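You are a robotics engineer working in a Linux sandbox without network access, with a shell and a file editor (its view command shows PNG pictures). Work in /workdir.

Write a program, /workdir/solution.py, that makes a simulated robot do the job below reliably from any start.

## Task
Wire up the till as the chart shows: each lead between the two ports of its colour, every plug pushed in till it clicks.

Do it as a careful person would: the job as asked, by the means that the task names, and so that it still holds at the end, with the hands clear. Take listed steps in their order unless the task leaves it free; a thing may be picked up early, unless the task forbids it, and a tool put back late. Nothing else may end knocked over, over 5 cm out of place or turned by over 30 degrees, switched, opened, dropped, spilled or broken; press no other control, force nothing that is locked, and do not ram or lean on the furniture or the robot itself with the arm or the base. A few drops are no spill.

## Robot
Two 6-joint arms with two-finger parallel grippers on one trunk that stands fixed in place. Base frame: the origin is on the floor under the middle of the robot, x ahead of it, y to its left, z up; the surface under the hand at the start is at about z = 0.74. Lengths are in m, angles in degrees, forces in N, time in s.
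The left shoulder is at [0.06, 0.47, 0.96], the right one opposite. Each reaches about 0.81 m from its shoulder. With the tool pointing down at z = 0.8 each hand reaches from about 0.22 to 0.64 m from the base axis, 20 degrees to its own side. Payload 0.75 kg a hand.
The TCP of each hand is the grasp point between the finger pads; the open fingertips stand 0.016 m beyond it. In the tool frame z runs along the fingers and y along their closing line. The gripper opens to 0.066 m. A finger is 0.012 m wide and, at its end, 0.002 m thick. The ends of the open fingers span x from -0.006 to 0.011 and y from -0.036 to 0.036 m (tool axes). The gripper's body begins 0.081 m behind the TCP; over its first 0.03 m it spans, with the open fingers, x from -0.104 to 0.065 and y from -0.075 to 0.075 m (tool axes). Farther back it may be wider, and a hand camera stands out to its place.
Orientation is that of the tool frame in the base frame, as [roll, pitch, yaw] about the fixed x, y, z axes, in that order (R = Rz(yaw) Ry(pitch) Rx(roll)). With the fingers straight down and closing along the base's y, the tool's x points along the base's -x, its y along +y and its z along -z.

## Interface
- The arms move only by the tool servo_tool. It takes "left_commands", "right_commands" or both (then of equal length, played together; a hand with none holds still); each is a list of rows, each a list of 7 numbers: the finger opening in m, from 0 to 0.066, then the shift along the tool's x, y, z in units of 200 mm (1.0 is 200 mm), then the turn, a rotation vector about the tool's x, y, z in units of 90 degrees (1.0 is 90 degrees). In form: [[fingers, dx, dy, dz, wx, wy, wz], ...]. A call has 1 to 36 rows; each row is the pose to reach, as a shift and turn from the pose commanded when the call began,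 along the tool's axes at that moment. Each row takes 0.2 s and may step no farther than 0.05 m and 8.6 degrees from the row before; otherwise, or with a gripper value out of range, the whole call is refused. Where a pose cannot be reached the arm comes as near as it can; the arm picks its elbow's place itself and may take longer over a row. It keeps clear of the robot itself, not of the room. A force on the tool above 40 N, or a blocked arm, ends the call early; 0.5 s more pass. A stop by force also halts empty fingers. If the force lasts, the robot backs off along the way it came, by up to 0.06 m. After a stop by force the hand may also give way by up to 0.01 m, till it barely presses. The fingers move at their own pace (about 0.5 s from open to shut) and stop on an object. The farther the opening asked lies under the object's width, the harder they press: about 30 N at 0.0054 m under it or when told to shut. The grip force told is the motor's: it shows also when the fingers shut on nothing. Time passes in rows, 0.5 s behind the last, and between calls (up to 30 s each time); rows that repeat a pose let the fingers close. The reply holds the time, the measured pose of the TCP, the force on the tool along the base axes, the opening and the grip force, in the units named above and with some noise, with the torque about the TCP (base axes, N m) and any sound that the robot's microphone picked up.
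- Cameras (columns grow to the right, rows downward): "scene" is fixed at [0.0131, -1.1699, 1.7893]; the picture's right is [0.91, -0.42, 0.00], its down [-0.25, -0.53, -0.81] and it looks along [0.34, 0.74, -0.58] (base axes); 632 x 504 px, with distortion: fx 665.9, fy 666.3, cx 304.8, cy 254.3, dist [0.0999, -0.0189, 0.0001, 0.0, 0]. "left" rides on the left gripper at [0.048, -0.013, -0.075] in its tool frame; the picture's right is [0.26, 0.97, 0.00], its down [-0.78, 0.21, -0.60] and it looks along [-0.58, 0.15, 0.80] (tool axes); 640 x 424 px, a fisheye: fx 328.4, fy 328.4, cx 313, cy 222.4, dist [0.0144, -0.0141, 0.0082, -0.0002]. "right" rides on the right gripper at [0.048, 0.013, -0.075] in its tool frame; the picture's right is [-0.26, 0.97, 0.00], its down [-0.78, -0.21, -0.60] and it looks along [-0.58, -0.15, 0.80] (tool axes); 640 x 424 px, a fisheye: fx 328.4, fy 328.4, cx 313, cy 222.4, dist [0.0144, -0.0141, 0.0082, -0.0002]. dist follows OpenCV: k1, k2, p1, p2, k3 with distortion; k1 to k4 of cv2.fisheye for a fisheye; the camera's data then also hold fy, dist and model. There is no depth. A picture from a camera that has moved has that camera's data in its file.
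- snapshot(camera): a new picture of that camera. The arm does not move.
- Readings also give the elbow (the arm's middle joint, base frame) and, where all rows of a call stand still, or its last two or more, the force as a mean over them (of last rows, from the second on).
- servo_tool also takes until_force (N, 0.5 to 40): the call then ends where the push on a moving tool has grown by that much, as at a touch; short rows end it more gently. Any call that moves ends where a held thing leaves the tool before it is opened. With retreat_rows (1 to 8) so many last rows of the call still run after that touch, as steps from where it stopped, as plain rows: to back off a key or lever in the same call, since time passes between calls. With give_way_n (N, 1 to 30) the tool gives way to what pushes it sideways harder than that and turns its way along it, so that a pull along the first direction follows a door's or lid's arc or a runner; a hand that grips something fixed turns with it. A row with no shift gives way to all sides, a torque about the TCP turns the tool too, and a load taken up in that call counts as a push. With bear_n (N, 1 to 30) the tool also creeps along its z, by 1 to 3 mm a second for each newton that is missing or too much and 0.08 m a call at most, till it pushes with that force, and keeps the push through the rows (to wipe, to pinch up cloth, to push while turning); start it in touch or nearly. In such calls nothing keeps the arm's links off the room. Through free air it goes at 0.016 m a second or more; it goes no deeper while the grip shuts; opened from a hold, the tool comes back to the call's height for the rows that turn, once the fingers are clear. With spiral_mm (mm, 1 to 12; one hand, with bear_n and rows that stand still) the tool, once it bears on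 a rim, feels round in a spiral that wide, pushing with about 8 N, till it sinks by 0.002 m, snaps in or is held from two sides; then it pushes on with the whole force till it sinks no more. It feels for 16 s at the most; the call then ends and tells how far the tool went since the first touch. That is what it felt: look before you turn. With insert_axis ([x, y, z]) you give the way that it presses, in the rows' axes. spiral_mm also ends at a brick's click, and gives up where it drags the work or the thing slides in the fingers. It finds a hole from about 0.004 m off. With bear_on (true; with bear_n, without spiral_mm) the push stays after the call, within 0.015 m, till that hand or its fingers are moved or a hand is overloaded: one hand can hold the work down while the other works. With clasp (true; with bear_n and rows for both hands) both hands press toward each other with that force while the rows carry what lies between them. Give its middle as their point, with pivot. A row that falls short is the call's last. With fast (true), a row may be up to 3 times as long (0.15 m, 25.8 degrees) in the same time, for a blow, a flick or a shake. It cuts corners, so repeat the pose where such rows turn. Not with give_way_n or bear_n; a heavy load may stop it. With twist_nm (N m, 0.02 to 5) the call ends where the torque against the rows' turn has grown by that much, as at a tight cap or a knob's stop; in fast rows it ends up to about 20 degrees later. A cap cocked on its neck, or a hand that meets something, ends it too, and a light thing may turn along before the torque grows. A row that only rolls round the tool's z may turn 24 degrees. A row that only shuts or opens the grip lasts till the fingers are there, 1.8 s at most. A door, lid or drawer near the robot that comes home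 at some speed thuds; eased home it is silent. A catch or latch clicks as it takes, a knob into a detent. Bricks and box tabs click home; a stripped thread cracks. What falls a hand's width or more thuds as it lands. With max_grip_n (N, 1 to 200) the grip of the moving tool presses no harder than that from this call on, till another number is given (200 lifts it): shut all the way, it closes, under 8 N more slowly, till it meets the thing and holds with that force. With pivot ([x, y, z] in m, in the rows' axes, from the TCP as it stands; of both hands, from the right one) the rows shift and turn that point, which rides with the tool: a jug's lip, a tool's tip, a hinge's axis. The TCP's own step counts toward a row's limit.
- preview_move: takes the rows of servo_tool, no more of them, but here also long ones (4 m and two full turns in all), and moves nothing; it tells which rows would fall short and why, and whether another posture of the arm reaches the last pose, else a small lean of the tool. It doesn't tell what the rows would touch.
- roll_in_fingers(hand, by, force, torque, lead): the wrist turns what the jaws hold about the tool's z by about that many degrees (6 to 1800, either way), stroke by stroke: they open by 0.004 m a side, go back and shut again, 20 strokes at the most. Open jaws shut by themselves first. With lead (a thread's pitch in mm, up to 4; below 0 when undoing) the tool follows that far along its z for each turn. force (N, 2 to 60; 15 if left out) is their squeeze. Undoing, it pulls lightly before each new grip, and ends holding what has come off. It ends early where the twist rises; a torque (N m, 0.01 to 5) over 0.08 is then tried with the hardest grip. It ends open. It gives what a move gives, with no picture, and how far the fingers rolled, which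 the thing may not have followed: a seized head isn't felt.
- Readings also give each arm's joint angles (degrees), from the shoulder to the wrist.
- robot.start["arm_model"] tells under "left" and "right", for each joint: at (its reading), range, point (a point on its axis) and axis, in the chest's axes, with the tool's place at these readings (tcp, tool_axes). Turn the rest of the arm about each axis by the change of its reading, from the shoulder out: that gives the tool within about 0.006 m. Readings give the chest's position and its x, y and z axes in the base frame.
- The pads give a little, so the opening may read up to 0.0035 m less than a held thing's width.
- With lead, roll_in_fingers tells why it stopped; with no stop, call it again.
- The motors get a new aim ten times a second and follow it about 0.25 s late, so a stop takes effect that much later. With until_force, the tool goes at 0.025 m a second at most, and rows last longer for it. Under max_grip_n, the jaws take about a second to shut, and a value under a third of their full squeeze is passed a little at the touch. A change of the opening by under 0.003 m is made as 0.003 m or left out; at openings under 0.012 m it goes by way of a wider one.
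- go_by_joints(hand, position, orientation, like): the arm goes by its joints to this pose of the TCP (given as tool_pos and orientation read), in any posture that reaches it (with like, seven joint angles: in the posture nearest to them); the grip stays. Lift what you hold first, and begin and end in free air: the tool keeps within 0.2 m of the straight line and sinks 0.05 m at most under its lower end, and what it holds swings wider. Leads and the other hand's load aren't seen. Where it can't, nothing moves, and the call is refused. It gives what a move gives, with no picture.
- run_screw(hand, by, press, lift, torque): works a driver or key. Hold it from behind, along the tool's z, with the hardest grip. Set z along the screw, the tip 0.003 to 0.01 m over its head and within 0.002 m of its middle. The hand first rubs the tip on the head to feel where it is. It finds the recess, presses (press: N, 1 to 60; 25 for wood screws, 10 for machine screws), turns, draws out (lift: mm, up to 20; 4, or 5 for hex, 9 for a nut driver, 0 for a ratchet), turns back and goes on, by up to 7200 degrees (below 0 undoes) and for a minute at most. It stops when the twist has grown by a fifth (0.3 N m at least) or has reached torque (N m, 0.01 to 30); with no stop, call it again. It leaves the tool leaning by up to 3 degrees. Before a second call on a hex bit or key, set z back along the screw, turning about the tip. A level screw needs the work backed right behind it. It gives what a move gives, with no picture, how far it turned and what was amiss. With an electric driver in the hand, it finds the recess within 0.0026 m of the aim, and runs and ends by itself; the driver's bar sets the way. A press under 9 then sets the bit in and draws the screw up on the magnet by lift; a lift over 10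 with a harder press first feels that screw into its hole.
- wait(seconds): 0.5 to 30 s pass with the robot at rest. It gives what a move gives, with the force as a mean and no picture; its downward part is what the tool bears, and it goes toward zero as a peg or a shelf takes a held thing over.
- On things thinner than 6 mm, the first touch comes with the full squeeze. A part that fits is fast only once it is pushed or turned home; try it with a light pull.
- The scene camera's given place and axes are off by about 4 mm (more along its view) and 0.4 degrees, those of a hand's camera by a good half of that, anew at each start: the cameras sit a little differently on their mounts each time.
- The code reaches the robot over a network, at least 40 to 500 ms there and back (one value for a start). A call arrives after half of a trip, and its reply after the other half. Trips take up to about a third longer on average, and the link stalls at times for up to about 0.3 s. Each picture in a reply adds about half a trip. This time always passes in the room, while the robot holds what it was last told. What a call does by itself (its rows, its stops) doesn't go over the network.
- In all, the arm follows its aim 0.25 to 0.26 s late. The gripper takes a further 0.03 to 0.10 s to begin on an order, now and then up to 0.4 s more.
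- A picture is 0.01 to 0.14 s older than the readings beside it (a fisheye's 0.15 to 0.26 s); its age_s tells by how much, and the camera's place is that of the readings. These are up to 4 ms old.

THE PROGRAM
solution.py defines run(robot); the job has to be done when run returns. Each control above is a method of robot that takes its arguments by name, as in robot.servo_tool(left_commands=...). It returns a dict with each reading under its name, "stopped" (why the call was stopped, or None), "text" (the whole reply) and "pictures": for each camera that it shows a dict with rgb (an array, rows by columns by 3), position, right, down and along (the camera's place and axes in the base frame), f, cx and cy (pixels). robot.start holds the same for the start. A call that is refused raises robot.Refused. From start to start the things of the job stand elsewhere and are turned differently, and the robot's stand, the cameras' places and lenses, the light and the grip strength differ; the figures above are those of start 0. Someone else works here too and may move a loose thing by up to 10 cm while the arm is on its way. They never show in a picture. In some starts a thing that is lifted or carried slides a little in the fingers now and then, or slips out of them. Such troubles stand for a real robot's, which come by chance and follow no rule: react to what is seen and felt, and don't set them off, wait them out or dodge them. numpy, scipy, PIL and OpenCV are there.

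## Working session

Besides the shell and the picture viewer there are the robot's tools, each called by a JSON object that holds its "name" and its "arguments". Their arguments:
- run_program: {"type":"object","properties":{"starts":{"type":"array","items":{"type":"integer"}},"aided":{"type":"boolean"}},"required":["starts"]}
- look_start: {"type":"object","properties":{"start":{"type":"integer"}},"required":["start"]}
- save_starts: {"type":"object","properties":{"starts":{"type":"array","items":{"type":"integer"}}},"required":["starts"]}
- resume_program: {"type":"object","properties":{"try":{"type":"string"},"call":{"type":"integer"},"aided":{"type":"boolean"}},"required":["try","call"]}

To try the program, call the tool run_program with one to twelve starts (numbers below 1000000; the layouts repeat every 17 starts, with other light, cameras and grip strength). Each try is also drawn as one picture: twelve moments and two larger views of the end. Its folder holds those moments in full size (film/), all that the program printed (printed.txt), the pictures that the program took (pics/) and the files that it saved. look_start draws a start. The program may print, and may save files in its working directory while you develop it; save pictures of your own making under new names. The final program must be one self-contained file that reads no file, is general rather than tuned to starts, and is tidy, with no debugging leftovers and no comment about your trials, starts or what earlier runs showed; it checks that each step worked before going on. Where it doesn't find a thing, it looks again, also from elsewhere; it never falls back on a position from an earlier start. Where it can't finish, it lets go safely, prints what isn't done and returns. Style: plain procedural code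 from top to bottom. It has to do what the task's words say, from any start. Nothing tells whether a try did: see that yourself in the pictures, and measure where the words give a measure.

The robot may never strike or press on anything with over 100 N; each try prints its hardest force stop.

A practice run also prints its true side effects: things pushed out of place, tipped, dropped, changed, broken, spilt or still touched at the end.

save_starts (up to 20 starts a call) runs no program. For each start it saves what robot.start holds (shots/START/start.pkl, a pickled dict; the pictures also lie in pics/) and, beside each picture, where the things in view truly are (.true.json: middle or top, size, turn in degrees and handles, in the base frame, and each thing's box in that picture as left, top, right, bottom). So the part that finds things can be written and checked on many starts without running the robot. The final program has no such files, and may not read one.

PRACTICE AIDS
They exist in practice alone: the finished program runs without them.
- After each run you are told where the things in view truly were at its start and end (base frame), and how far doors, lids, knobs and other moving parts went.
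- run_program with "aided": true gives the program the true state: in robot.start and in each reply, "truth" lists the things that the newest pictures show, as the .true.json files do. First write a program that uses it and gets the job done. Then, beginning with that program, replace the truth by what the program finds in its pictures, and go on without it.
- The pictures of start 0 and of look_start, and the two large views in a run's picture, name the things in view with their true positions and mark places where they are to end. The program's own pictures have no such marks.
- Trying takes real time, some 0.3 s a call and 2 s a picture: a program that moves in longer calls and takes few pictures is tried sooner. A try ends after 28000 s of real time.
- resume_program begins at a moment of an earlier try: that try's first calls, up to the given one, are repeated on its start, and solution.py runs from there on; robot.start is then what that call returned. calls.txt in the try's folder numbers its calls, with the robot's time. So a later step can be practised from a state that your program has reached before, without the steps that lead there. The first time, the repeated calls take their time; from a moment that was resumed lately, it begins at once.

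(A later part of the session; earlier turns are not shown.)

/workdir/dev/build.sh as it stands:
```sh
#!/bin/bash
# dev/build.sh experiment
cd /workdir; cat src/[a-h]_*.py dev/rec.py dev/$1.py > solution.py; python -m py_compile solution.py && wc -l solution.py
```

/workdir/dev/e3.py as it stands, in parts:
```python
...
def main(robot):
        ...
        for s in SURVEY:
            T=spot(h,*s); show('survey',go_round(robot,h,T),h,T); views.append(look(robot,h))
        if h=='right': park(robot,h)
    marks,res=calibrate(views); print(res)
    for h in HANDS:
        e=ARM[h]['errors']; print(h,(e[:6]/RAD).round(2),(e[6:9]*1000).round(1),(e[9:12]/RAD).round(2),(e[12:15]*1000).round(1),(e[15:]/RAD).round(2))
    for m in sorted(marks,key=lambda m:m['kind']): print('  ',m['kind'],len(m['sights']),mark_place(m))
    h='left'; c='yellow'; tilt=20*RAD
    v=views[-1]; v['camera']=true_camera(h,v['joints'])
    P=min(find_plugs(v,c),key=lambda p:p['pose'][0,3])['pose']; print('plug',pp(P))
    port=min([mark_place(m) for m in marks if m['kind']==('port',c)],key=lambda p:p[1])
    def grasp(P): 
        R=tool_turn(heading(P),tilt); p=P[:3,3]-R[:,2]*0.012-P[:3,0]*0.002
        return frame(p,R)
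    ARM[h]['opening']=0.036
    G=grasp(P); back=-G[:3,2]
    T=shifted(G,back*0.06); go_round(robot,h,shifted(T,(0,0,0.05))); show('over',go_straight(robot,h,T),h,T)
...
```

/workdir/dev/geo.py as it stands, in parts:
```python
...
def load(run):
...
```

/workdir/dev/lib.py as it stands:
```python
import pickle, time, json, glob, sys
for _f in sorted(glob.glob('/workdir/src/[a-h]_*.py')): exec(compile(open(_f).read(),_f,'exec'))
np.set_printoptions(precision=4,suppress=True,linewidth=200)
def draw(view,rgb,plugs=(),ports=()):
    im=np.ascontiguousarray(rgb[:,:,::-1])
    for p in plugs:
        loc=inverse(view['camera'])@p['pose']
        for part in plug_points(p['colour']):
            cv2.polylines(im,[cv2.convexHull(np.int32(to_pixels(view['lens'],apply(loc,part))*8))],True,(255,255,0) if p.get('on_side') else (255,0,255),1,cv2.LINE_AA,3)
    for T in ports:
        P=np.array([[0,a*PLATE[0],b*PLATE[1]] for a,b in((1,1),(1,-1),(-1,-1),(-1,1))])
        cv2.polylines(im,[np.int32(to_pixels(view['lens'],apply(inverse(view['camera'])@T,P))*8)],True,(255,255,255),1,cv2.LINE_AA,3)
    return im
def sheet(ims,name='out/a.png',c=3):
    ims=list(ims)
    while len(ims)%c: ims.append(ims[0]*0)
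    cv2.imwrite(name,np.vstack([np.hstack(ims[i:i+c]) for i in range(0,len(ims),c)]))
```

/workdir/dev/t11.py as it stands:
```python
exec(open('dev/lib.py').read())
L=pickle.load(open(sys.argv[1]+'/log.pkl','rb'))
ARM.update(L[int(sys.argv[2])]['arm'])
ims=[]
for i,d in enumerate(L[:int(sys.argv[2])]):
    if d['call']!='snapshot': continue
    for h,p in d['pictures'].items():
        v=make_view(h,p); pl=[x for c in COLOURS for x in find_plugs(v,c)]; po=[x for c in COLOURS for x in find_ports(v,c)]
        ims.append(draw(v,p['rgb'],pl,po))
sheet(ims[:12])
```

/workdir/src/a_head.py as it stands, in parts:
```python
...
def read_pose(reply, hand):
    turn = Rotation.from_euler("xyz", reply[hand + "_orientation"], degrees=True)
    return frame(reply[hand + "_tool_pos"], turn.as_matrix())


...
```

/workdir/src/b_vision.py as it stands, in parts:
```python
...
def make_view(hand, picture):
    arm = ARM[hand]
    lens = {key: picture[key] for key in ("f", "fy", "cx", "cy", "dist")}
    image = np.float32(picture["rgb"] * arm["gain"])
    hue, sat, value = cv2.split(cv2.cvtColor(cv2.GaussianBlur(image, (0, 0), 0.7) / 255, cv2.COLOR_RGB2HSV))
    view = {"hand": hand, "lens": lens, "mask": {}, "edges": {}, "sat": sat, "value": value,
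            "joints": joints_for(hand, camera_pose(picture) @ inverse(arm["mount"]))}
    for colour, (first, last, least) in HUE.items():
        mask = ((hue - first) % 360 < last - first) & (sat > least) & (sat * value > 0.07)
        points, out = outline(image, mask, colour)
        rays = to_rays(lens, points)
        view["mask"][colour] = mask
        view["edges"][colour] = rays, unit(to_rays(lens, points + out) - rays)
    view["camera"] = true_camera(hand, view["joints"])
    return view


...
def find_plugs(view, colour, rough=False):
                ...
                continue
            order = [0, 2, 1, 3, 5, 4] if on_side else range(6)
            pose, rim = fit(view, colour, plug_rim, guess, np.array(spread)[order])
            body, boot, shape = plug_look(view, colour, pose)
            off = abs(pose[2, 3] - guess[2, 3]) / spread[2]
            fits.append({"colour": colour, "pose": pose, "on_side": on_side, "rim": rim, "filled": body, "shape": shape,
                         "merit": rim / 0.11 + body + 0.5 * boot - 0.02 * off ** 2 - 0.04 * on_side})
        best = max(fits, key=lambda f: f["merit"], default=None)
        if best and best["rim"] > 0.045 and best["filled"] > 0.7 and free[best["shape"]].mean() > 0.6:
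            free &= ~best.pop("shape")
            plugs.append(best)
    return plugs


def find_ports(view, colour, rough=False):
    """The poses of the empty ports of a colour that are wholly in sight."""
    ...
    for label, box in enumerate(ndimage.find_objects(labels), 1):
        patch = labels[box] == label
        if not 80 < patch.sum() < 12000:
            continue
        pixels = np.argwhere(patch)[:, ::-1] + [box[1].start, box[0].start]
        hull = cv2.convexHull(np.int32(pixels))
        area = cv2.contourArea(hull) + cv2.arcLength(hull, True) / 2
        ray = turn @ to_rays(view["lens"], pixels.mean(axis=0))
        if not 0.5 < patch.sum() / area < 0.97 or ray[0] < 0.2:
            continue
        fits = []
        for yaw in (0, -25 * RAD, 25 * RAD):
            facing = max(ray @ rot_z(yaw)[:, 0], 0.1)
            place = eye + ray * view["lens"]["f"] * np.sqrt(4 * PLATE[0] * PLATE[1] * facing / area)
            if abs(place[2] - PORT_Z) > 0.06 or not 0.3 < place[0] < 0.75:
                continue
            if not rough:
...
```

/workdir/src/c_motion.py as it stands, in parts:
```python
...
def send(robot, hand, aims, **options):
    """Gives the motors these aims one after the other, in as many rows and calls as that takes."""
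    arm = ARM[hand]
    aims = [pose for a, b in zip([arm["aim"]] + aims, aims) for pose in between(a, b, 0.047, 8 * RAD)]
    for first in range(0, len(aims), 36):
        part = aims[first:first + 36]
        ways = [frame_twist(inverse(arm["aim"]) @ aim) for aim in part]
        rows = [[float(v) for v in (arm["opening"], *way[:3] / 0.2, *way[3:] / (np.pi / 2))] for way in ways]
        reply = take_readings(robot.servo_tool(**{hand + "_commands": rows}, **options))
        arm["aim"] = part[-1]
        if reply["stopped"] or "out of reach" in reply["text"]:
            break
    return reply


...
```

View /workdir/out/a.png

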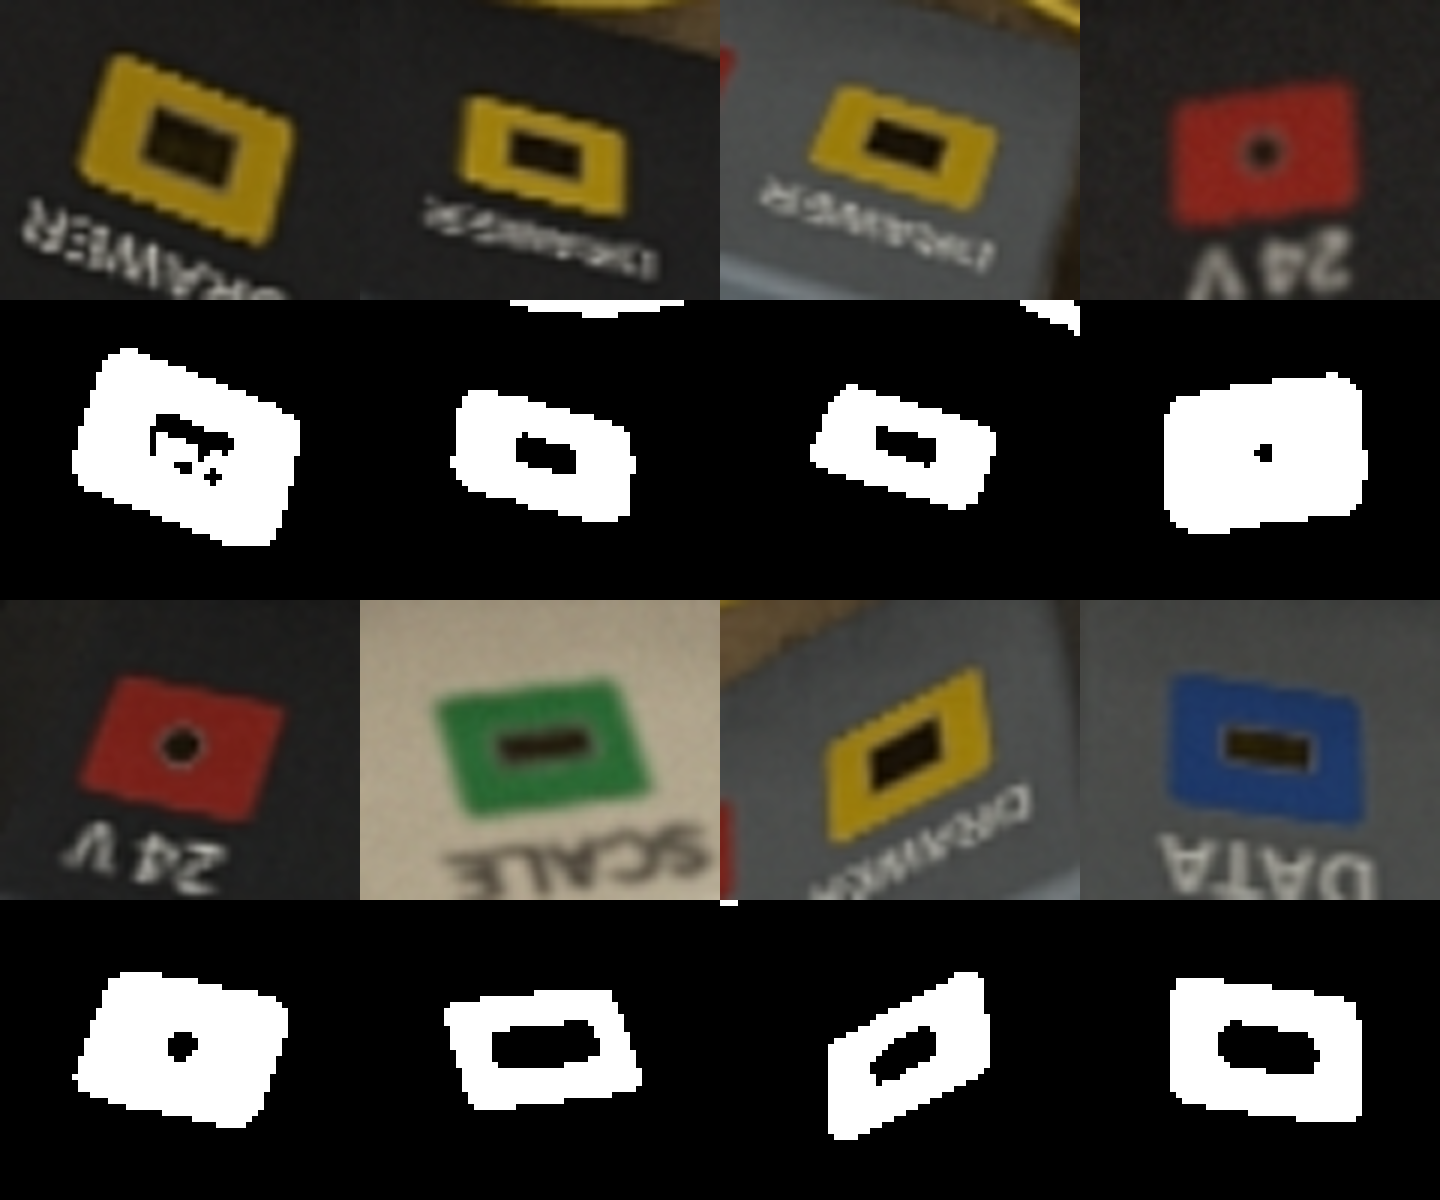

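```bash
cd /workdir && python - <<'EOF'
s=open('src/b_vision.py').read()
s=s.replace('''    view = {"hand": hand, "lens": lens, "mask": {}, "edges": {}, "sat": sat, "value": value,
''','''    view = {"hand": hand, "lens": lens, "mask": {}, "edges": {}, "sat": sat, "value": value,
            "wood": (hue > 20) & (hue < 46) & (sat > 0.28) & (value > 0.12),
''')
s=s.replace('''        mask = ((hue - first) % 360 < last - first) & (sat > least) & (sat * value > 0.07)
''','''        strength = sat * value * (((hue - first) % 360 < last - first) & (sat > least))
        mask = strength > np.maximum(0.07, 0.4 * cv2.dilate(strength, np.ones((11, 11))))
''')
s=s.replace('''        if best and best["rim"] > 0.045 and best["filled"] > 0.7 and free[best["shape"]].mean() > 0.6:
            free &= ~best.pop("shape")
            plugs.append(best)
''','''        if best and best["rim"] > 0.045 and best["filled"] > 0.7 and free[best["shape"]].mean() > 0.6:
            shape = best.pop("shape")
            free &= ~shape
            around = ndimage.binary_dilation(shape, iterations=6) & ~ndimage.binary_dilation(shape, iterations=2)
            if view["wood"][around].mean() > 0.35:
                plugs.append(best)
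''')
s=s.replace("if not 0.5 < patch.sum() / area < 0.97 or ray[0] < 0.2:","if not 0.5 < patch.sum() / area < 0.99 or ray[0] < 0.2:")
open('src/b_vision.py','w').write(s)
s=open('src/c_motion.py').read()
s=s.replace('''        arm["aim"] = part[-1]
        if reply["stopped"] or "out of reach" in reply["text"]:
            break
''','''        arm["aim"] = read_pose(reply, hand) if "the measured one" in reply["text"] else part[-1]
        if "out of reach" in reply["text"]:
            raise RuntimeError(reply["text"])
        if reply["stopped"]:
            break
''')
open('src/c_motion.py','w').write(s)
EOF
python dev/t11.py runs/006_start0 29
```

```text
(no output)
```

View /workdir/out/a.png

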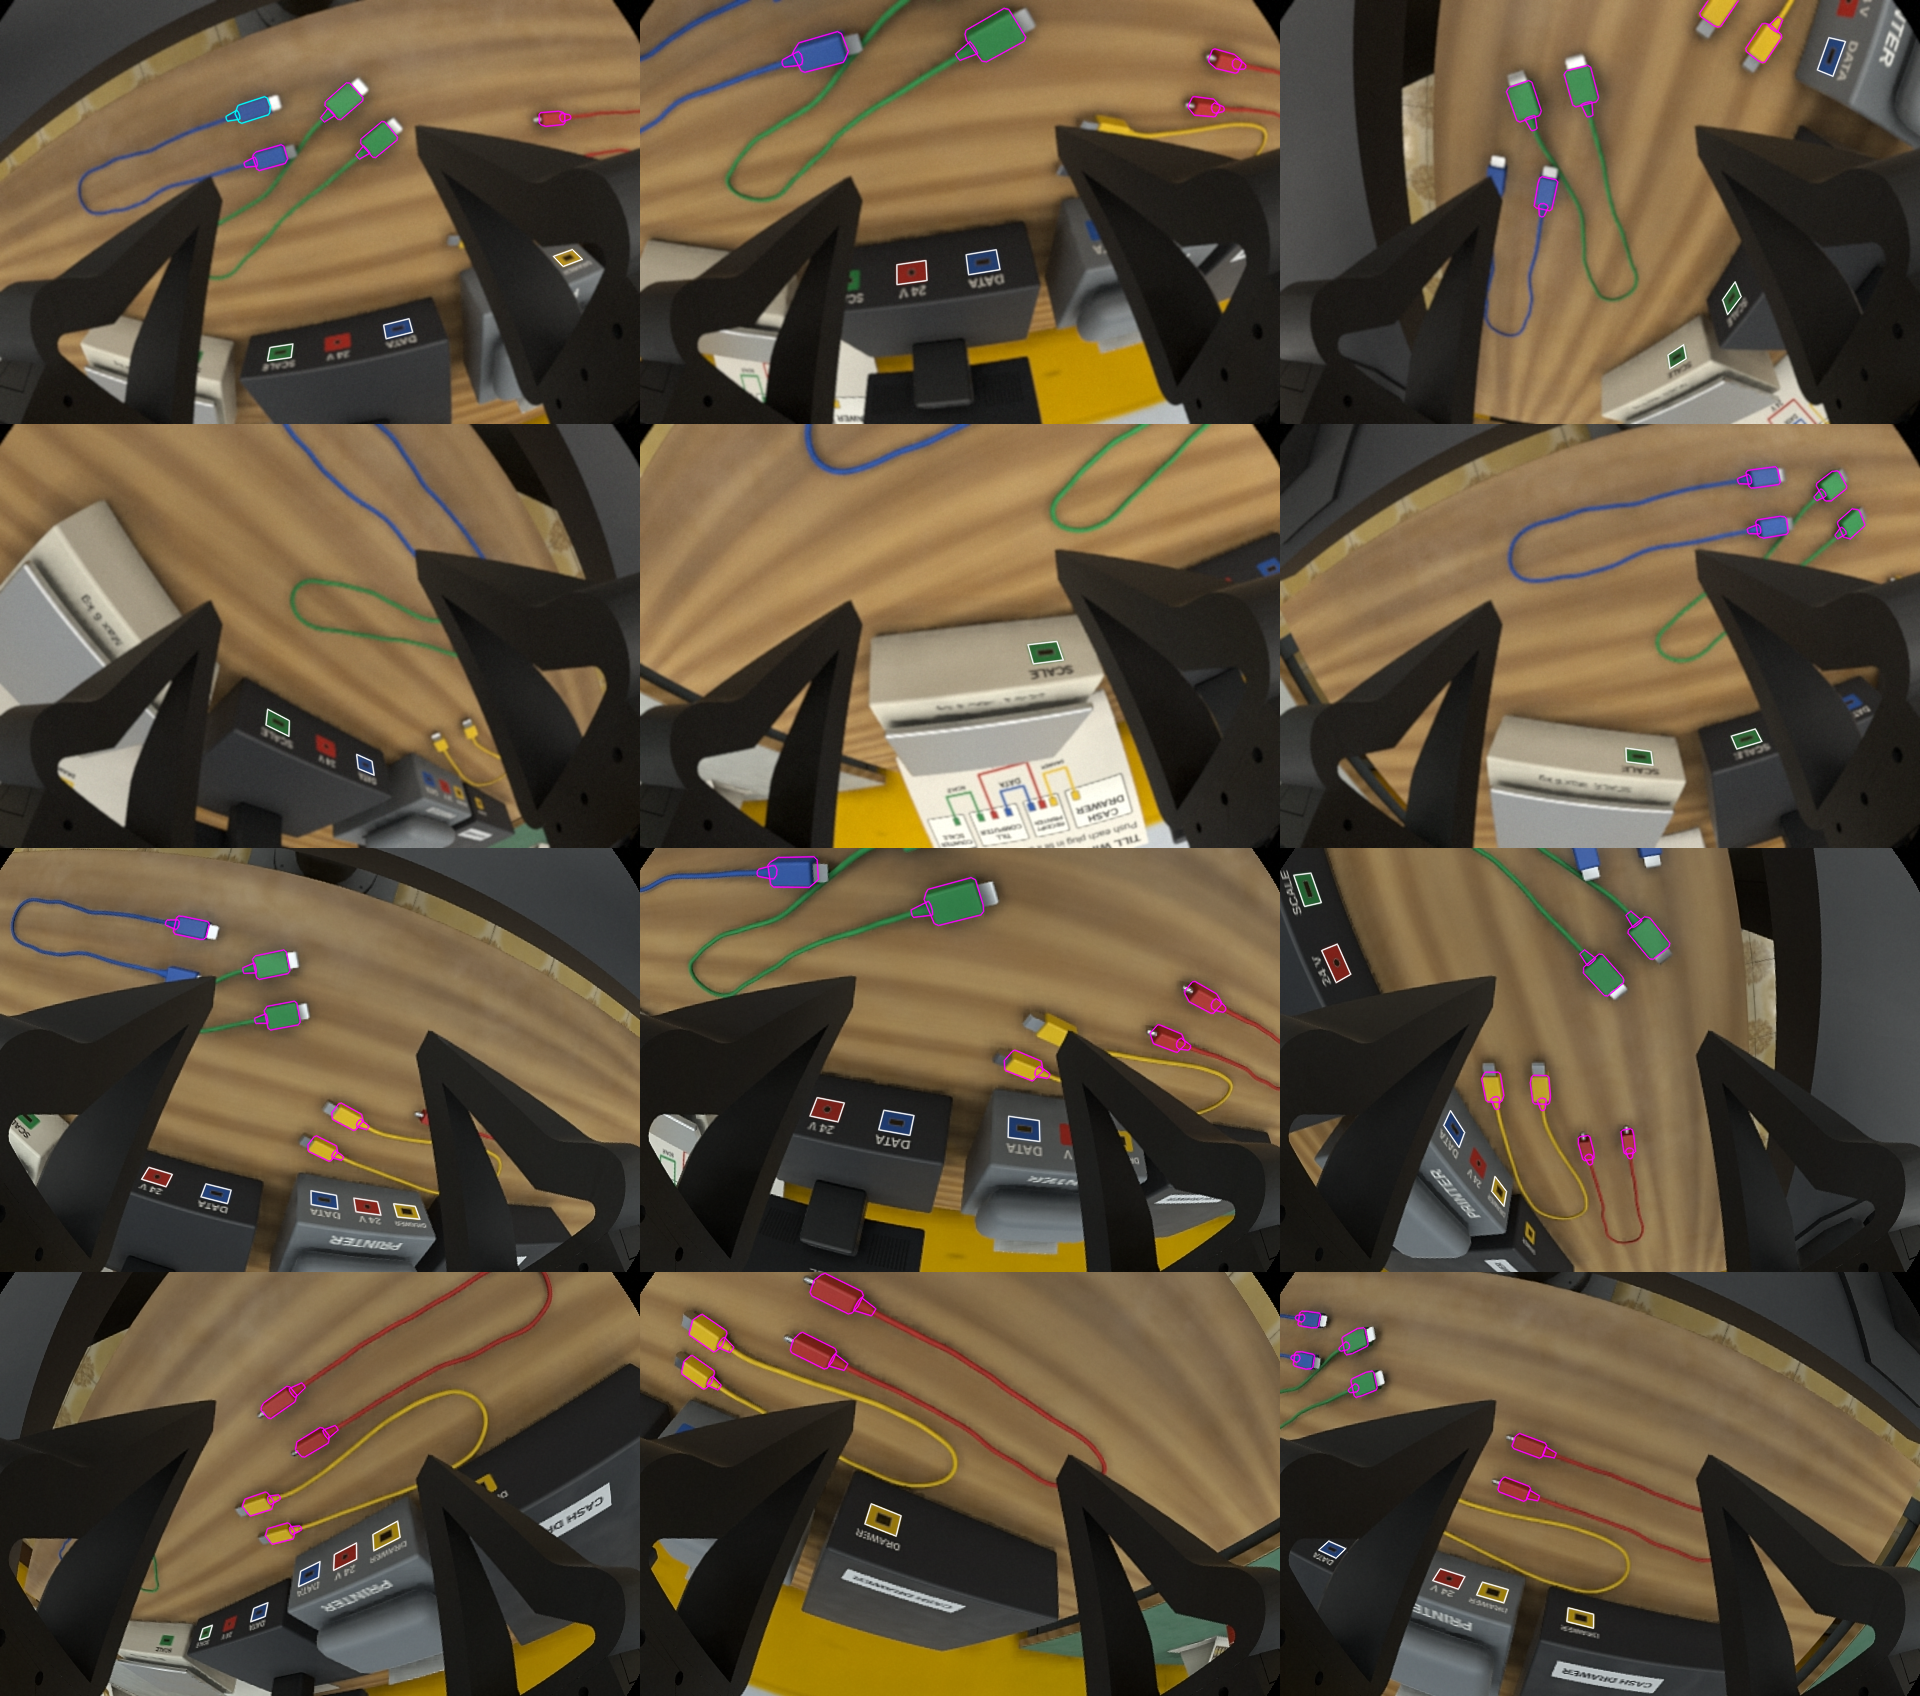

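```bash
cd /workdir && python - <<'EOF'
s=open('dev/e3.py').read()
s=s.replace("v=views[-1];","v=views[-3];")
open('dev/e3.py','w').write(s)
EOF
dev/build.sh e3
```

```text
697 solution.py
```

{"name": "run_program", "arguments": {"starts": [0], "aided": true}}

```text
start 0: the program ran to its end; ended at 202 s after 95 calls; force stops 0; side effects: none; picture: runs/007_start0/film.png
truly, at the start (base frame, m): yellow lead middle [0.45, 0.235, 0.743]; yellow plug middle [0.405, 0.101, 0.746], turned 164.0 degrees; yellow plug middle [0.451, 0.087, 0.746], turned 164.0 degrees; red lead middle [0.376, 0.342, 0.743]; red plug middle [0.338, 0.202, 0.746], turned 174.0 degrees; red plug middle [0.386, 0.197, 0.746], turned 175.0 degrees; blue lead middle [0.28, -0.233, 0.743]; blue plug middle [0.259, -0.089, 0.746], turned -1.0 degrees; blue plug middle [0.307, -0.09, 0.746], turned -1.0 degrees; green lead middle [0.364, -0.125, 0.743]; green plug middle [0.276, -0.01, 0.746], turned 26.0 degrees; green plug middle [0.319, 0.011, 0.746], turned 26.0 degrees; receipt printer middle [0.582, 0.152, 0.807], turned -90.0 degrees; till computer middle [0.619, -0.083, 0.868], turned -90.0 degrees
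truly, at the end (base frame, m): yellow lead middle [0.411, 0.246, 0.749]; yellow plug middle [0.485, 0.201, 0.783], turned -92.0 degrees; yellow plug middle [0.451, 0.087, 0.746], turned 178.0 degrees; red lead middle [0.376, 0.342, 0.743]; red plug middle [0.386, 0.197, 0.746], turned 174.0 degrees; blue lead middle [0.28, -0.233, 0.743]; blue plug middle [0.259, -0.089, 0.746], turned -1.0 degrees; blue plug middle [0.307, -0.09, 0.746], turned -1.0 degrees; green lead middle [0.364, -0.125, 0.743]; green plug middle [0.276, -0.01, 0.746], turned 26.0 degrees; green plug middle [0.319, 0.011, 0.746], turned 26.0 degrees; receipt printer middle [0.594, 0.148, 0.807], turned -91.0 degrees; cash drawer middle [0.638, 0.382, 0.785], turned -91.0 degrees; till computer middle [0.619, -0.083, 0.868], turned -90.0 degrees; counter scale middle [0.572, -0.367, 0.788], turned -115.0 degrees
[-0.3 -0.7 -0.1 -0.1 -0.2  0.2] dq [ 0.29 -0.41  0.29  0.21  0.03 -0.  ] F [-10.2, 7.66, 1.95] w 0.016 30.0 None []
   tip [ 0.3 -0.8  0.3] [ 0.1 -0.2 -0.2]
[78] in -2 left t 177.9 [462.1 199.3 797.1] [ 0.6 -0.5 -0.3 -0.1 -0.1  0.2] dq [ 0.31 -0.51  0.46  0.31  0.02 -0.06] F [-11.34, 8.01, 2.88] w 0.016 30.0 None []
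   tip [ 1.4 -0.6  0.2] [ 0.1 -0.1 -0.2]
[79] in -4 left t 179.6 [462.2 199.2 797.2] [ 2.3 -0.7 -1.  -0.1  0.1  0. ] dq [ 0.43 -0.65  0.64  0.46  0.18  0.11] F [-15.26, 9.39, 5.2] w 0.016 29.6 None []
   tip [ 1.5 -0.7  0.2] [0.1 0.1 0. ]
[80] in -6 left t 181.2 [462.5 199.  797.2] [ 3.9 -0.8 -1.5 -0.3  0.3 -0.1] dq [ 0.58 -0.74  0.75  0.51  0.61  0.39] F [-19.75, 12.01, 7.39] w 0.016 29.5 None []
   tip [ 1.7 -0.7  0.1] [0.2 0.3 0.2]
[81] in -8 left t 182.9 [462.8 198.7 796.4] [ 5.8 -1.1 -1.3 -0.4  0.6 -0.3] dq [ 0.72 -0.69  0.78  0.67  0.88  0.58] F [-22.99, 12.93, 8.42] w 0.016 29.8 None []
   tip [ 1.9 -0.9 -0.9] [0.3 0.6 0.4]
[83] in -10 left t 185.3 [463.1 198.  794.7] [ 7.9 -1.8 -0.1 -0.6  1.  -0.3] dq [ 0.87 -0.46  0.65  0.88  1.22  0.55] F [-24.96, 13.57, 8.72] w 0.016 29.6 None []
   tip [ 2.3 -1.5 -2.8] [0.5 1.  0.5]
[84] in -12 left t 186.9 [466.5 198.8 794.1] [ 6.7 -0.9  0.8 -0.5  0.8 -0. ] dq [ 0.7  -0.4   0.74  0.83  0.82  0.28] F [-21.17, 11.66, 5.73] w 0.016 29.6 None []
   tip [ 5.7 -0.8 -3.2] [0.5 0.8 0.2]
[85] in -14 left t 188.6 [468.5 198.6 793.4] [ 6.9 -1.1  1.4 -0.5  0.9 -0. ] dq [ 0.69 -0.29  0.66  1.07  0.84  0.17] F [-20.45, 11.15, 4.96] w 0.016 30.1 None []
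   tip [ 7.7 -1.  -3.9] [0.5 0.9 0.1]
[87] in -17 left t 191.0 [470.3 198.8 793.5] [ 8.  -0.8  1.  -0.5  1.1  0.1] dq [ 0.71 -0.4   0.81  1.08  0.96 -0.03] F [-23.55, 12.83, 6.17] w 0.016 29.8 None []
   tip [ 9.4 -0.8 -4. ] [0.5 1.1 0. ]
[88] in -20 left t 192.7 [473.4 198.5 793.1] [ 8.1 -1.   1.3 -0.5  1.   0.2] dq [ 0.74 -0.39  0.89  0.95  0.77  0.02] F [-23.12, 12.66, 6.17] w 0.016 29.6 None []
   tip [12.5 -1.  -4.3] [ 0.5  1.  -0.1]
[89] in -24 left t 194.3 [478.2 198.4 792.7] [ 7.4 -1.   2.  -0.4  1.1  0.4] dq [ 0.62 -0.25  0.71  1.42  0.78 -0.5 ] F [-21.9, 11.91, 4.46] w 0.016 29.5 None []
   tip [17.4 -1.2 -4.7] [ 0.5  1.1 -0.3]
[90] in -28 left t 195.9 [481.9 198.1 792.5] [ 7.7 -1.2  2.  -0.4  1.   0.5] dq [ 0.68 -0.25  0.73  1.09  0.79 -0.48] F [-22.51, 11.79, 5.08] w 0.016 30.0 None []
   tip [21.1 -1.5 -4.8] [ 0.6  1.  -0.4]
[93] open left t 199.3 [489.4 199.4 795.5]  dq [ 0.2  -0.18  0.15  0.33  0.3  -0.21] F [-10.5, 7.05, 3.13] w 0.0357 0.1 None []
```

```bash
cd /workdir; cut -c1-300 runs/007_start0/printed.txt | tail -n +13
```

```text
0.10938367705558757
left [-1.51 -0.2  -0.09  4.89 -0.53 -0.95] [-1.2 -0.7  3.8] [ 0.04 -0.05 -0.  ] [ 0.2  2.4 -2.8] [-0.18 -0.25]
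right [-0.68  0.08 -0.14  1.35 -0.04  2.12] [-0.4  0.5  0.1] [-0.12  0.01  0.03] [-0.2 -2.4  0.4] [-0.17 -0.07]
   ('plug', 'blue') 1 [ 0.3094 -0.0929  0.7467]
   ('plug', 'green') 5 [0.3218 0.0099 0.7456]
   ('plug', 'green') 2 [ 0.278  -0.0112  0.7456]
   ('plug', 'red') 3 [0.3885 0.1956 0.748 ]
   ('plug', 'red') 3 [0.341  0.1999 0.7477]
   ('plug', 'yellow') 5 [0.4527 0.0869 0.749 ]
   ('plug', 'yellow') 4 [0.4076 0.1021 0.748 ]
   ('port', 'blue') 7 [ 0.52   -0.0164  0.7854]
   ('port', 'blue') 5 [0.4958 0.0997 0.7838]
   ('port', 'green') 6 [ 0.5201 -0.1564  0.7859]
   ('port', 'green') 3 [ 0.5086 -0.2783  0.7824]
   ('port', 'red') 4 [ 0.5217 -0.0866  0.7842]
   ('port', 'red') 3 [0.4957 0.1486 0.7837]
   ('port', 'yellow') 5 [0.4946 0.1992 0.7844]
   ('port', 'yellow') 2 [0.4987 0.2972 0.7843]
plug [407.2 101.5 748.7] [   0.1    1.5 -104.9]
[30] over left t 104.8 [414.7 126.7 817.8] [-0.8  0.8 -1.2 -0.2 -0.1  0.4] dq [ 0.24 -0.49 -0.61  0.02  0.44  0.12] F [2.33, -2.82, 3.72] w 0.0361 0.0 None []
plug [409.4 101.  749. ] [   1.2   -0.6 -106.1]
[32] near left t 107.4 [412.2 115.7 782.1] [ 0.8 -1.3  1.4  0.  -0.1  0.1] dq [-0.14 -0.49  0.51  0.26  0.09 -0.24] F [-9.11, 8.32, 3.22] w 0.0361 0.1 None []
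plug [409.8 100.  748.1] [   1.6   -0.8 -106.2]
[34] near left t 109.9 [412.9 109.6 770.9] [-0.2  0.5 -0.2 -0.1 -0.  -0.4] dq [-0.13 -0.49  0.44  0.22  0.06 -0.27] F [-9.49, 8.64, 3.5] w 0.0361 0.0 None []
plug [409.8  99.9 747.5] [   1.3   -1.8 -106.4]
[36] down 4 left t 112.5 [410.7 105.6 762.8] [-0.3 -0.7 -0.1  0.1 -0.1 -0.3] dq [-0.11 -0.53  0.5   0.34  0.16  0.2 ] F [-9.63, 8.57, 4.17] w 0.0361 0.1 None []
[37] down 2 left t 114.2 [411.7 105.2 760.8] [-0.4  0.3  0.   0.2  0.2  0.1] dq [-0.04 -0.35  0.06 -0.08  0.42  0.33] F [-10.26, 8.99, 3.57] w 0.0361 0.0 None []
[38] down 0 left t 115.8 [411.8 106.7 758.8] [ 0.9  0.  -0.4  0.1  0.2 -0. ] dq [ 0.17 -0.5  -0.49 -0.    0.25  0.11] F [0.77, -1.12, 3.49] w 0.0361 0.0 None []
[39] down -1 left t 117.6 [410.7 106.  758.1] [-0.1 -0.8 -0.4  0.2  0.2 -0.1] dq [-0.07 -0.56 -0.44 -0.01  0.29  0.35] F [2.01, -0.49, 3.58] w 0.0361 0.1 None []
[40] down -2 left t 119.2 [410.8 106.  758.1] [-0.4 -0.7 -1.3  0.1  0.2 -0. ] dq [ 0.31 -0.71 -0.39 -0.06  0.3   0.33] F [-3.33, 2.14, 6.76] w 0.0357 0.0 None []
[41] down -3 left t 120.9 [412.1 105.3 757.9] [-1.   0.7 -2.   0.1 -0.   0.1] dq [ 0.2  -0.6   0.13  0.12  0.58  0.08] F [-14.43, 11.06, 7.21] w 0.0357 0.1 None []
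[42] down -4 left t 122.5 [412.2 105.  757.8] [-1.5  0.9 -2.8 -0.1 -0.   0.1] dq [-0.12 -0.77 -0.63  0.06  0.4   0.18] F [2.9, -0.02, 12.65] w 0.0353 0.1 None []
[44] up left t 124.7 [411.5 105.6 757.7] [0.2 0.  1.  0.1 0.2 0.4] dq [-0.08  1.   -0.66  0.57 -0.05 -0.43] F [5.36, -4.99, -1.34] w 0.0365 0.8 None []
[45] close left t 127.2 [410.2 106.6 757.9] [ 0.7 -1.5  0.5  0.6  0.3  0.5] dq [-0.07  0.94 -0.65  0.33  0.44 -0.33] F [3.63, -3.28, -0.35] w 0.016 30.1 None []
held [408.8 101.1 748. ] [   0.3   -0.4 -106.9] 0.06709056123471897 [-2.   0.4 11.3] [-179.3  -19.2  179.9]
[47] lift left t 129.9 [410.7 108.  811.3] [ 4.4 -1.4  6.3  0.7  0.6 -0.5] dq [ 0.16  1.89  0.19  0.21  0.11 -0.01] F [-2.44, 1.16, -6.29] w 0.016 30.0 None []
held [410.  101.9 800.9] [  -0.1   -0.4 -106.1] 0.06600617109863396 [-2.3  1.1 11.8] [-179.2  -19.   179.9]
[50] port 0.07 left t 137.2 [391.4 198.2 797. ] [-1.4 -0.1 -1.9  0.  -0.2 -0.1] dq [ 0.19 -0.59 -0.31  0.32  0.23 -0.4 ] F [-0.17, 0.06, 4.06] w 0.016 29.9 None []
0.0020084685062331806
held [395.  199.8 782.9] [ 0.3 -0.4 -0.4] 0.06209586437946164 [-1.9  0.9 11.9] [-179.2  -18.2 -179.6]
port [494.  199.5 785.5] [-0.1  0.1 -1.5] 0.10192101993196187
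[56] port 0.04 left t 146.1 [419.3 201.6 797.2] [ 0.8  1.  -1.2  0.1 -0.1  0.1] dq [ 0.16 -0.77  0.62  0.65 -0.22 -0.56] F [-8.17, 7.67, 2.13] w 0.016 29.7 None []
0.000784946916914691
held [425.7 201.2 786.2] [-0.1  0.3 -1.5] 0.06377215982761741 [-1.6  0.8 12.1] [-179.   -18.4 -179.7]
port [493.8 199.5 785.6] [-0.3  0.3 -1.3] 0.10060144165863814
[62] port 0.02 left t 154.9 [439.7 200.  797.5] [ 0.7 -0.1 -0.9  0.2  0.  -0.1] dq [ 0.11 -0.59  0.37  0.94 -0.   -0.88] F [-8.65, 7.35, 1.98] w 0.016 29.4 None []
0.002832385881789516
held [448.  200.  787.4] [-0.4 -0.3 -1.2] 0.06766254157386326 [-1.5  0.7 12.1] [-179.3  -18.  -179.6]
port [493.6 199.5 785.6] [-0.4  0.5 -1.3] 0.08936370479429846
[68] port 0.008 left t 163.6 [453.  199.  797.3] [-0.5 -0.9  0.   0.2 -0.4 -0.5] dq [ 0.21 -0.52  0.34  0.09  0.06  0.12] F [-8.84, 7.59, 2.08] w 0.016 30.2 None []
0.0007998338796344873
held [458.6 200.1 787. ] [-0.5  0.1 -1.1] 0.061766569435155086 [-2.   0.6 11.8] [-179.4  -17.6 -179.5]
port [494.1 199.7 785.9] [-0.4  0.6 -1.2] 0.06841101763936666
call 73
[74] in 4 left t 172.3 [456.9 200.3 797.1] [-0.2  0.3 -0.1 -0.1 -0.2  0.2] dq [ 0.2  -0.49  0.45  0.16 -0.04 -0.02] F [-9.8, 7.88, 1.88] w 0.016 29.8 None []
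   tip [-3.8  0.3  0.3] [ 0.2 -0.2 -0.1]
[75] in 2 left t 173.9 [458.6 199.2 797.1] [ 0.  -0.8 -0.2 -0.1 -0.2  0.2] dq [ 0.33 -0.43  0.34  0.17  0.03  0.07] F [-9.68, 7.94, 1.78] w 0.016 30.0 None []
   tip [-2.  -0.8  0.3] [ 0.2 -0.2 -0.1]
[76] in 0 left t 175.5 [461.  199.2 797.1] [-0.3 -0.7 -0.1 -0.1 -0.2  0.2] dq [ 0.29 -0.41  0.29  0.21  0.03 -0.  ] F [-10.2, 7.66, 1.95] w 0.016 30.0 None []
   tip [ 0.3 -0.8  0.3] [ 0.1 -0.2 -0.2]
[78] in -2 left t 177.9 [462.1 199.3 797.1] [ 0.6 -0.5 -0.3 -0.1 -0.1  0.2] dq [ 0.31 -0.51  0.46  0.31  0.02 -0.06] F [-11.34, 8.01, 2.88] w 0.016 30.0 None []
   tip [ 1.4 -0.6  0.2] [ 0.1 -0.1 -0.2]
[79] in -4 left t 179.6 [462.2 199.2 797.2] [ 2.3 -0.7 -1.  -0.1  0.1  0. ] dq [ 0.43 -0.65  0.64  0.46  0.18  0.11] F [-15.26, 9.39, 5.2] w 0.016 29.6 None []
   tip [ 1.5 -0.7  0.2] [0.1 0.1 0. ]
[80] in -6 left t 181.2 [462.5 199.  797.2] [ 3.9 -0.8 -1.5 -0.3  0.3 -0.1] dq [ 0.58 -0.74  0.75  0.51  0.61  0.39] F [-19.75, 12.01, 7.39] w 0.016 29.5 None []
   tip [ 1.7 -0.7  0.1] [0.2 0.3 0.2]
[81] in -8 left t 182.9 [462.8 198.7 796.4] [ 5.8 -1.1 -1.3 -0.4  0.6 -0.3] dq [ 0.72 -0.69  0.78  0.67  0.88  0.58] F [-22.99, 12.93, 8.42] w 0.016 29.8 None []
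   tip [ 1.9 -0.9 -0.9] [0.3 0.6 0.4]
[83] in -10 left t 185.3 [463.1 198.  794.7] [ 7.9 -1.8 -0.1 -0.6  1.  -0.3] dq [ 0.87 -0.46  0.65  0.88  1.22  0.55] F [-24.96, 13.57, 8.72] w 0.016 29.6 None []
   tip [ 2.3 -1.5 -2.8] [0.5 1.  0.5]
[84] in -12 left t 186.9 [466.5 198.8 794.1] [ 6.7 -0.9  0.8 -0.5  0.8 -0. ] dq [ 0.7  -0.4   0.74  0.83  0.82  0.28] F [-21.17, 11.66, 5.73] w 0.016 29.6 None []
   tip [ 5.7 -0.8 -3.2] [0.5 0.8 0.2]
[85] in -14 left t 188.6 [468.5 198.6 793.4] [ 6.9 -1.1  1.4 -0.5  0.9 -0. ] dq [ 0.69 -0.29  0.66  1.07  0.84  0.17] F [-20.45, 11.15, 4.96] w 0.016 30.1 None []
   tip [ 7.7 -1.  -3.9] [0.5 0.9 0.1]
[87] in -17 left t 191.0 [470.3 198.8 793.5] [ 8.  -0.8  1.  -0.5  1.1  0.1] dq [ 0.71 -0.4   0.81  1.08  0.96 -0.03] F [-23.55, 12.83, 6.17] w 0.016 29.8 None []
   tip [ 9.4 -0.8 -4. ] [0.5 1.1 0. ]
[88] in -20 left t 192.7 [473.4 198.5 793.1] [ 8.1 -1.   1.3 -0.5  1.   0.2] dq [ 0.74 -0.39  0.89  0.95  0.77  0.02] F [-23.12, 12.66, 6.17] w 0.016 29.6 None []
   tip [12.5 -1.  -4.3] [ 0.5  1.  -0.1]
[89] in -24 left t 194.3 [478.2 198.4 792.7] [ 7.4 -1.   2.  -0.4  1.1  0.4] dq [ 0.62 -0.25  0.71  1.42  0.78 -0.5 ] F [-21.9, 11.91, 4.46] w 0.016 29.5 None []
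   tip [17.4 -1.2 -4.7] [ 0.5  1.1 -0.3]
[90] in -28 left t 195.9 [481.9 198.1 792.5] [ 7.7 -1.2  2.  -0.4  1.   0.5] dq [ 0.68 -0.25  0.73  1.09  0.79 -0.48] F [-22.51, 11.79, 5.08] w 0.016 30.0 None []
   tip [21.1 -1.5 -4.8] [ 0.6  1.  -0.4]
[93] open left t 199.3 [489.4 199.4 795.5]  dq [ 0.2  -0.18  0.15  0.33  0.3  -0.21] F [-10.5, 7.05, 3.13] w 0.0357 0.1 None []
```

```bash
cd /workdir && ls runs/007_start0/pics | tr '\n' ' '; python - <<'EOF'
import glob,cv2,numpy as np,os
fs=sorted(glob.glob('/workdir/runs/007_start0/pics/*.png'))[-15:]
fs=[fs[i] for i in (0,2,3,4,5,7,9,10,11,12,13,14)]
ims=[]
for f in fs:
    im=cv2.imread(f); cv2.putText(im,os.path.basename(f)[:-4],(5,20),0,0.7,(255,255,255),2); ims.append(im)
cv2.imwrite('/workdir/out/a.png',np.vstack([np.hstack(ims[i:i+3]) for i in range(0,12,3)]))
EOF
python - <<'EOF'
import pickle
L=pickle.load(open('/workdir/runs/007_start0/log.pkl','rb'))
print(L[88]['text'])
for i,d in enumerate(L):
    if 'click' in d['text'] or 'sound' in d['text'] or 'hear' in d['text']: print(i,d['text'])
EOF
```

```text
000_left.json 000_left.png 000_right.json 000_right.png 000_scene.json 000_scene.png 004_right.json 004_right.png 006_right.json 006_right.png 009_right.json 009_right.png 013_right.json 013_right.png 016_right.json 016_right.png 018_right.json 018_right.png 022_left.json 022_left.png 025_left.json 025_left.png 028_left.json 028_left.png 032_left.json 032_left.png 035_left.json 035_left.png 037_left.json 037_left.png 041_left.json 041_left.png 043_left.json 043_left.png 046_left.json 046_left.png 056_left.json 056_left.png 059_left.json 059_left.png 062_left.json 062_left.png 070_left.json 070_left.png 077_left.json 077_left.png 084_left.json 084_left.png 091_left.json 091_left.png 096_left.json 096_left.png 102_left.json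 102_left.png 106_left.json 106_left.png 112_left.json 112_left.png 113_left.json 113_left.png 116_left.json 116_left.png time_s: 192.7
left_tool_pos: [0.471, 0.1948, 0.7932]
left_orientation: [176.9, 17.4, 174.8]
left_ft_force: [-23.0, 13.0, 6.9]
left_mean force: [-23.12, 12.66, 6.17]
left_ft_torque: [-0.01, -0.14, -0.04]
left_gripper_width: 0.016
left_gripper_force: 29.6
left_joint angles: [38.7, 34.2, 0.0, 95.4, -19.3, 39.2, 47.7]
left_elbow: [0.2299, 0.3341, 1.1753]
right_tool_pos: [0.2773, -0.4236, 1.0007]
right_orientation: [179.9, 0.4, 180.0]
right_ft_force: [0.6, -0.4, -1.3]
right_mean force: [0.08, 0.09, -0.14]
right_ft_torque: [0.03, 0.04, 0.03]
right_gripper_width: 0.0661
right_gripper_force: 0.1
right_joint angles: [12.0, -25.2, 0.0, 126.0, 0.1, 78.8, 11.9]
right_elbow: [-0.0122, -0.485, 1.257]
left joints allow a turn about the tool's z of: [220.0, -120.0]
chest position: [-0.0003, 0.0002, 0.96]
chest axes: [[1.0, 0.0, 0.0004], [0.0, 1.0, -0.0001], [-0.0004, 0.0001, 1.0]]
```

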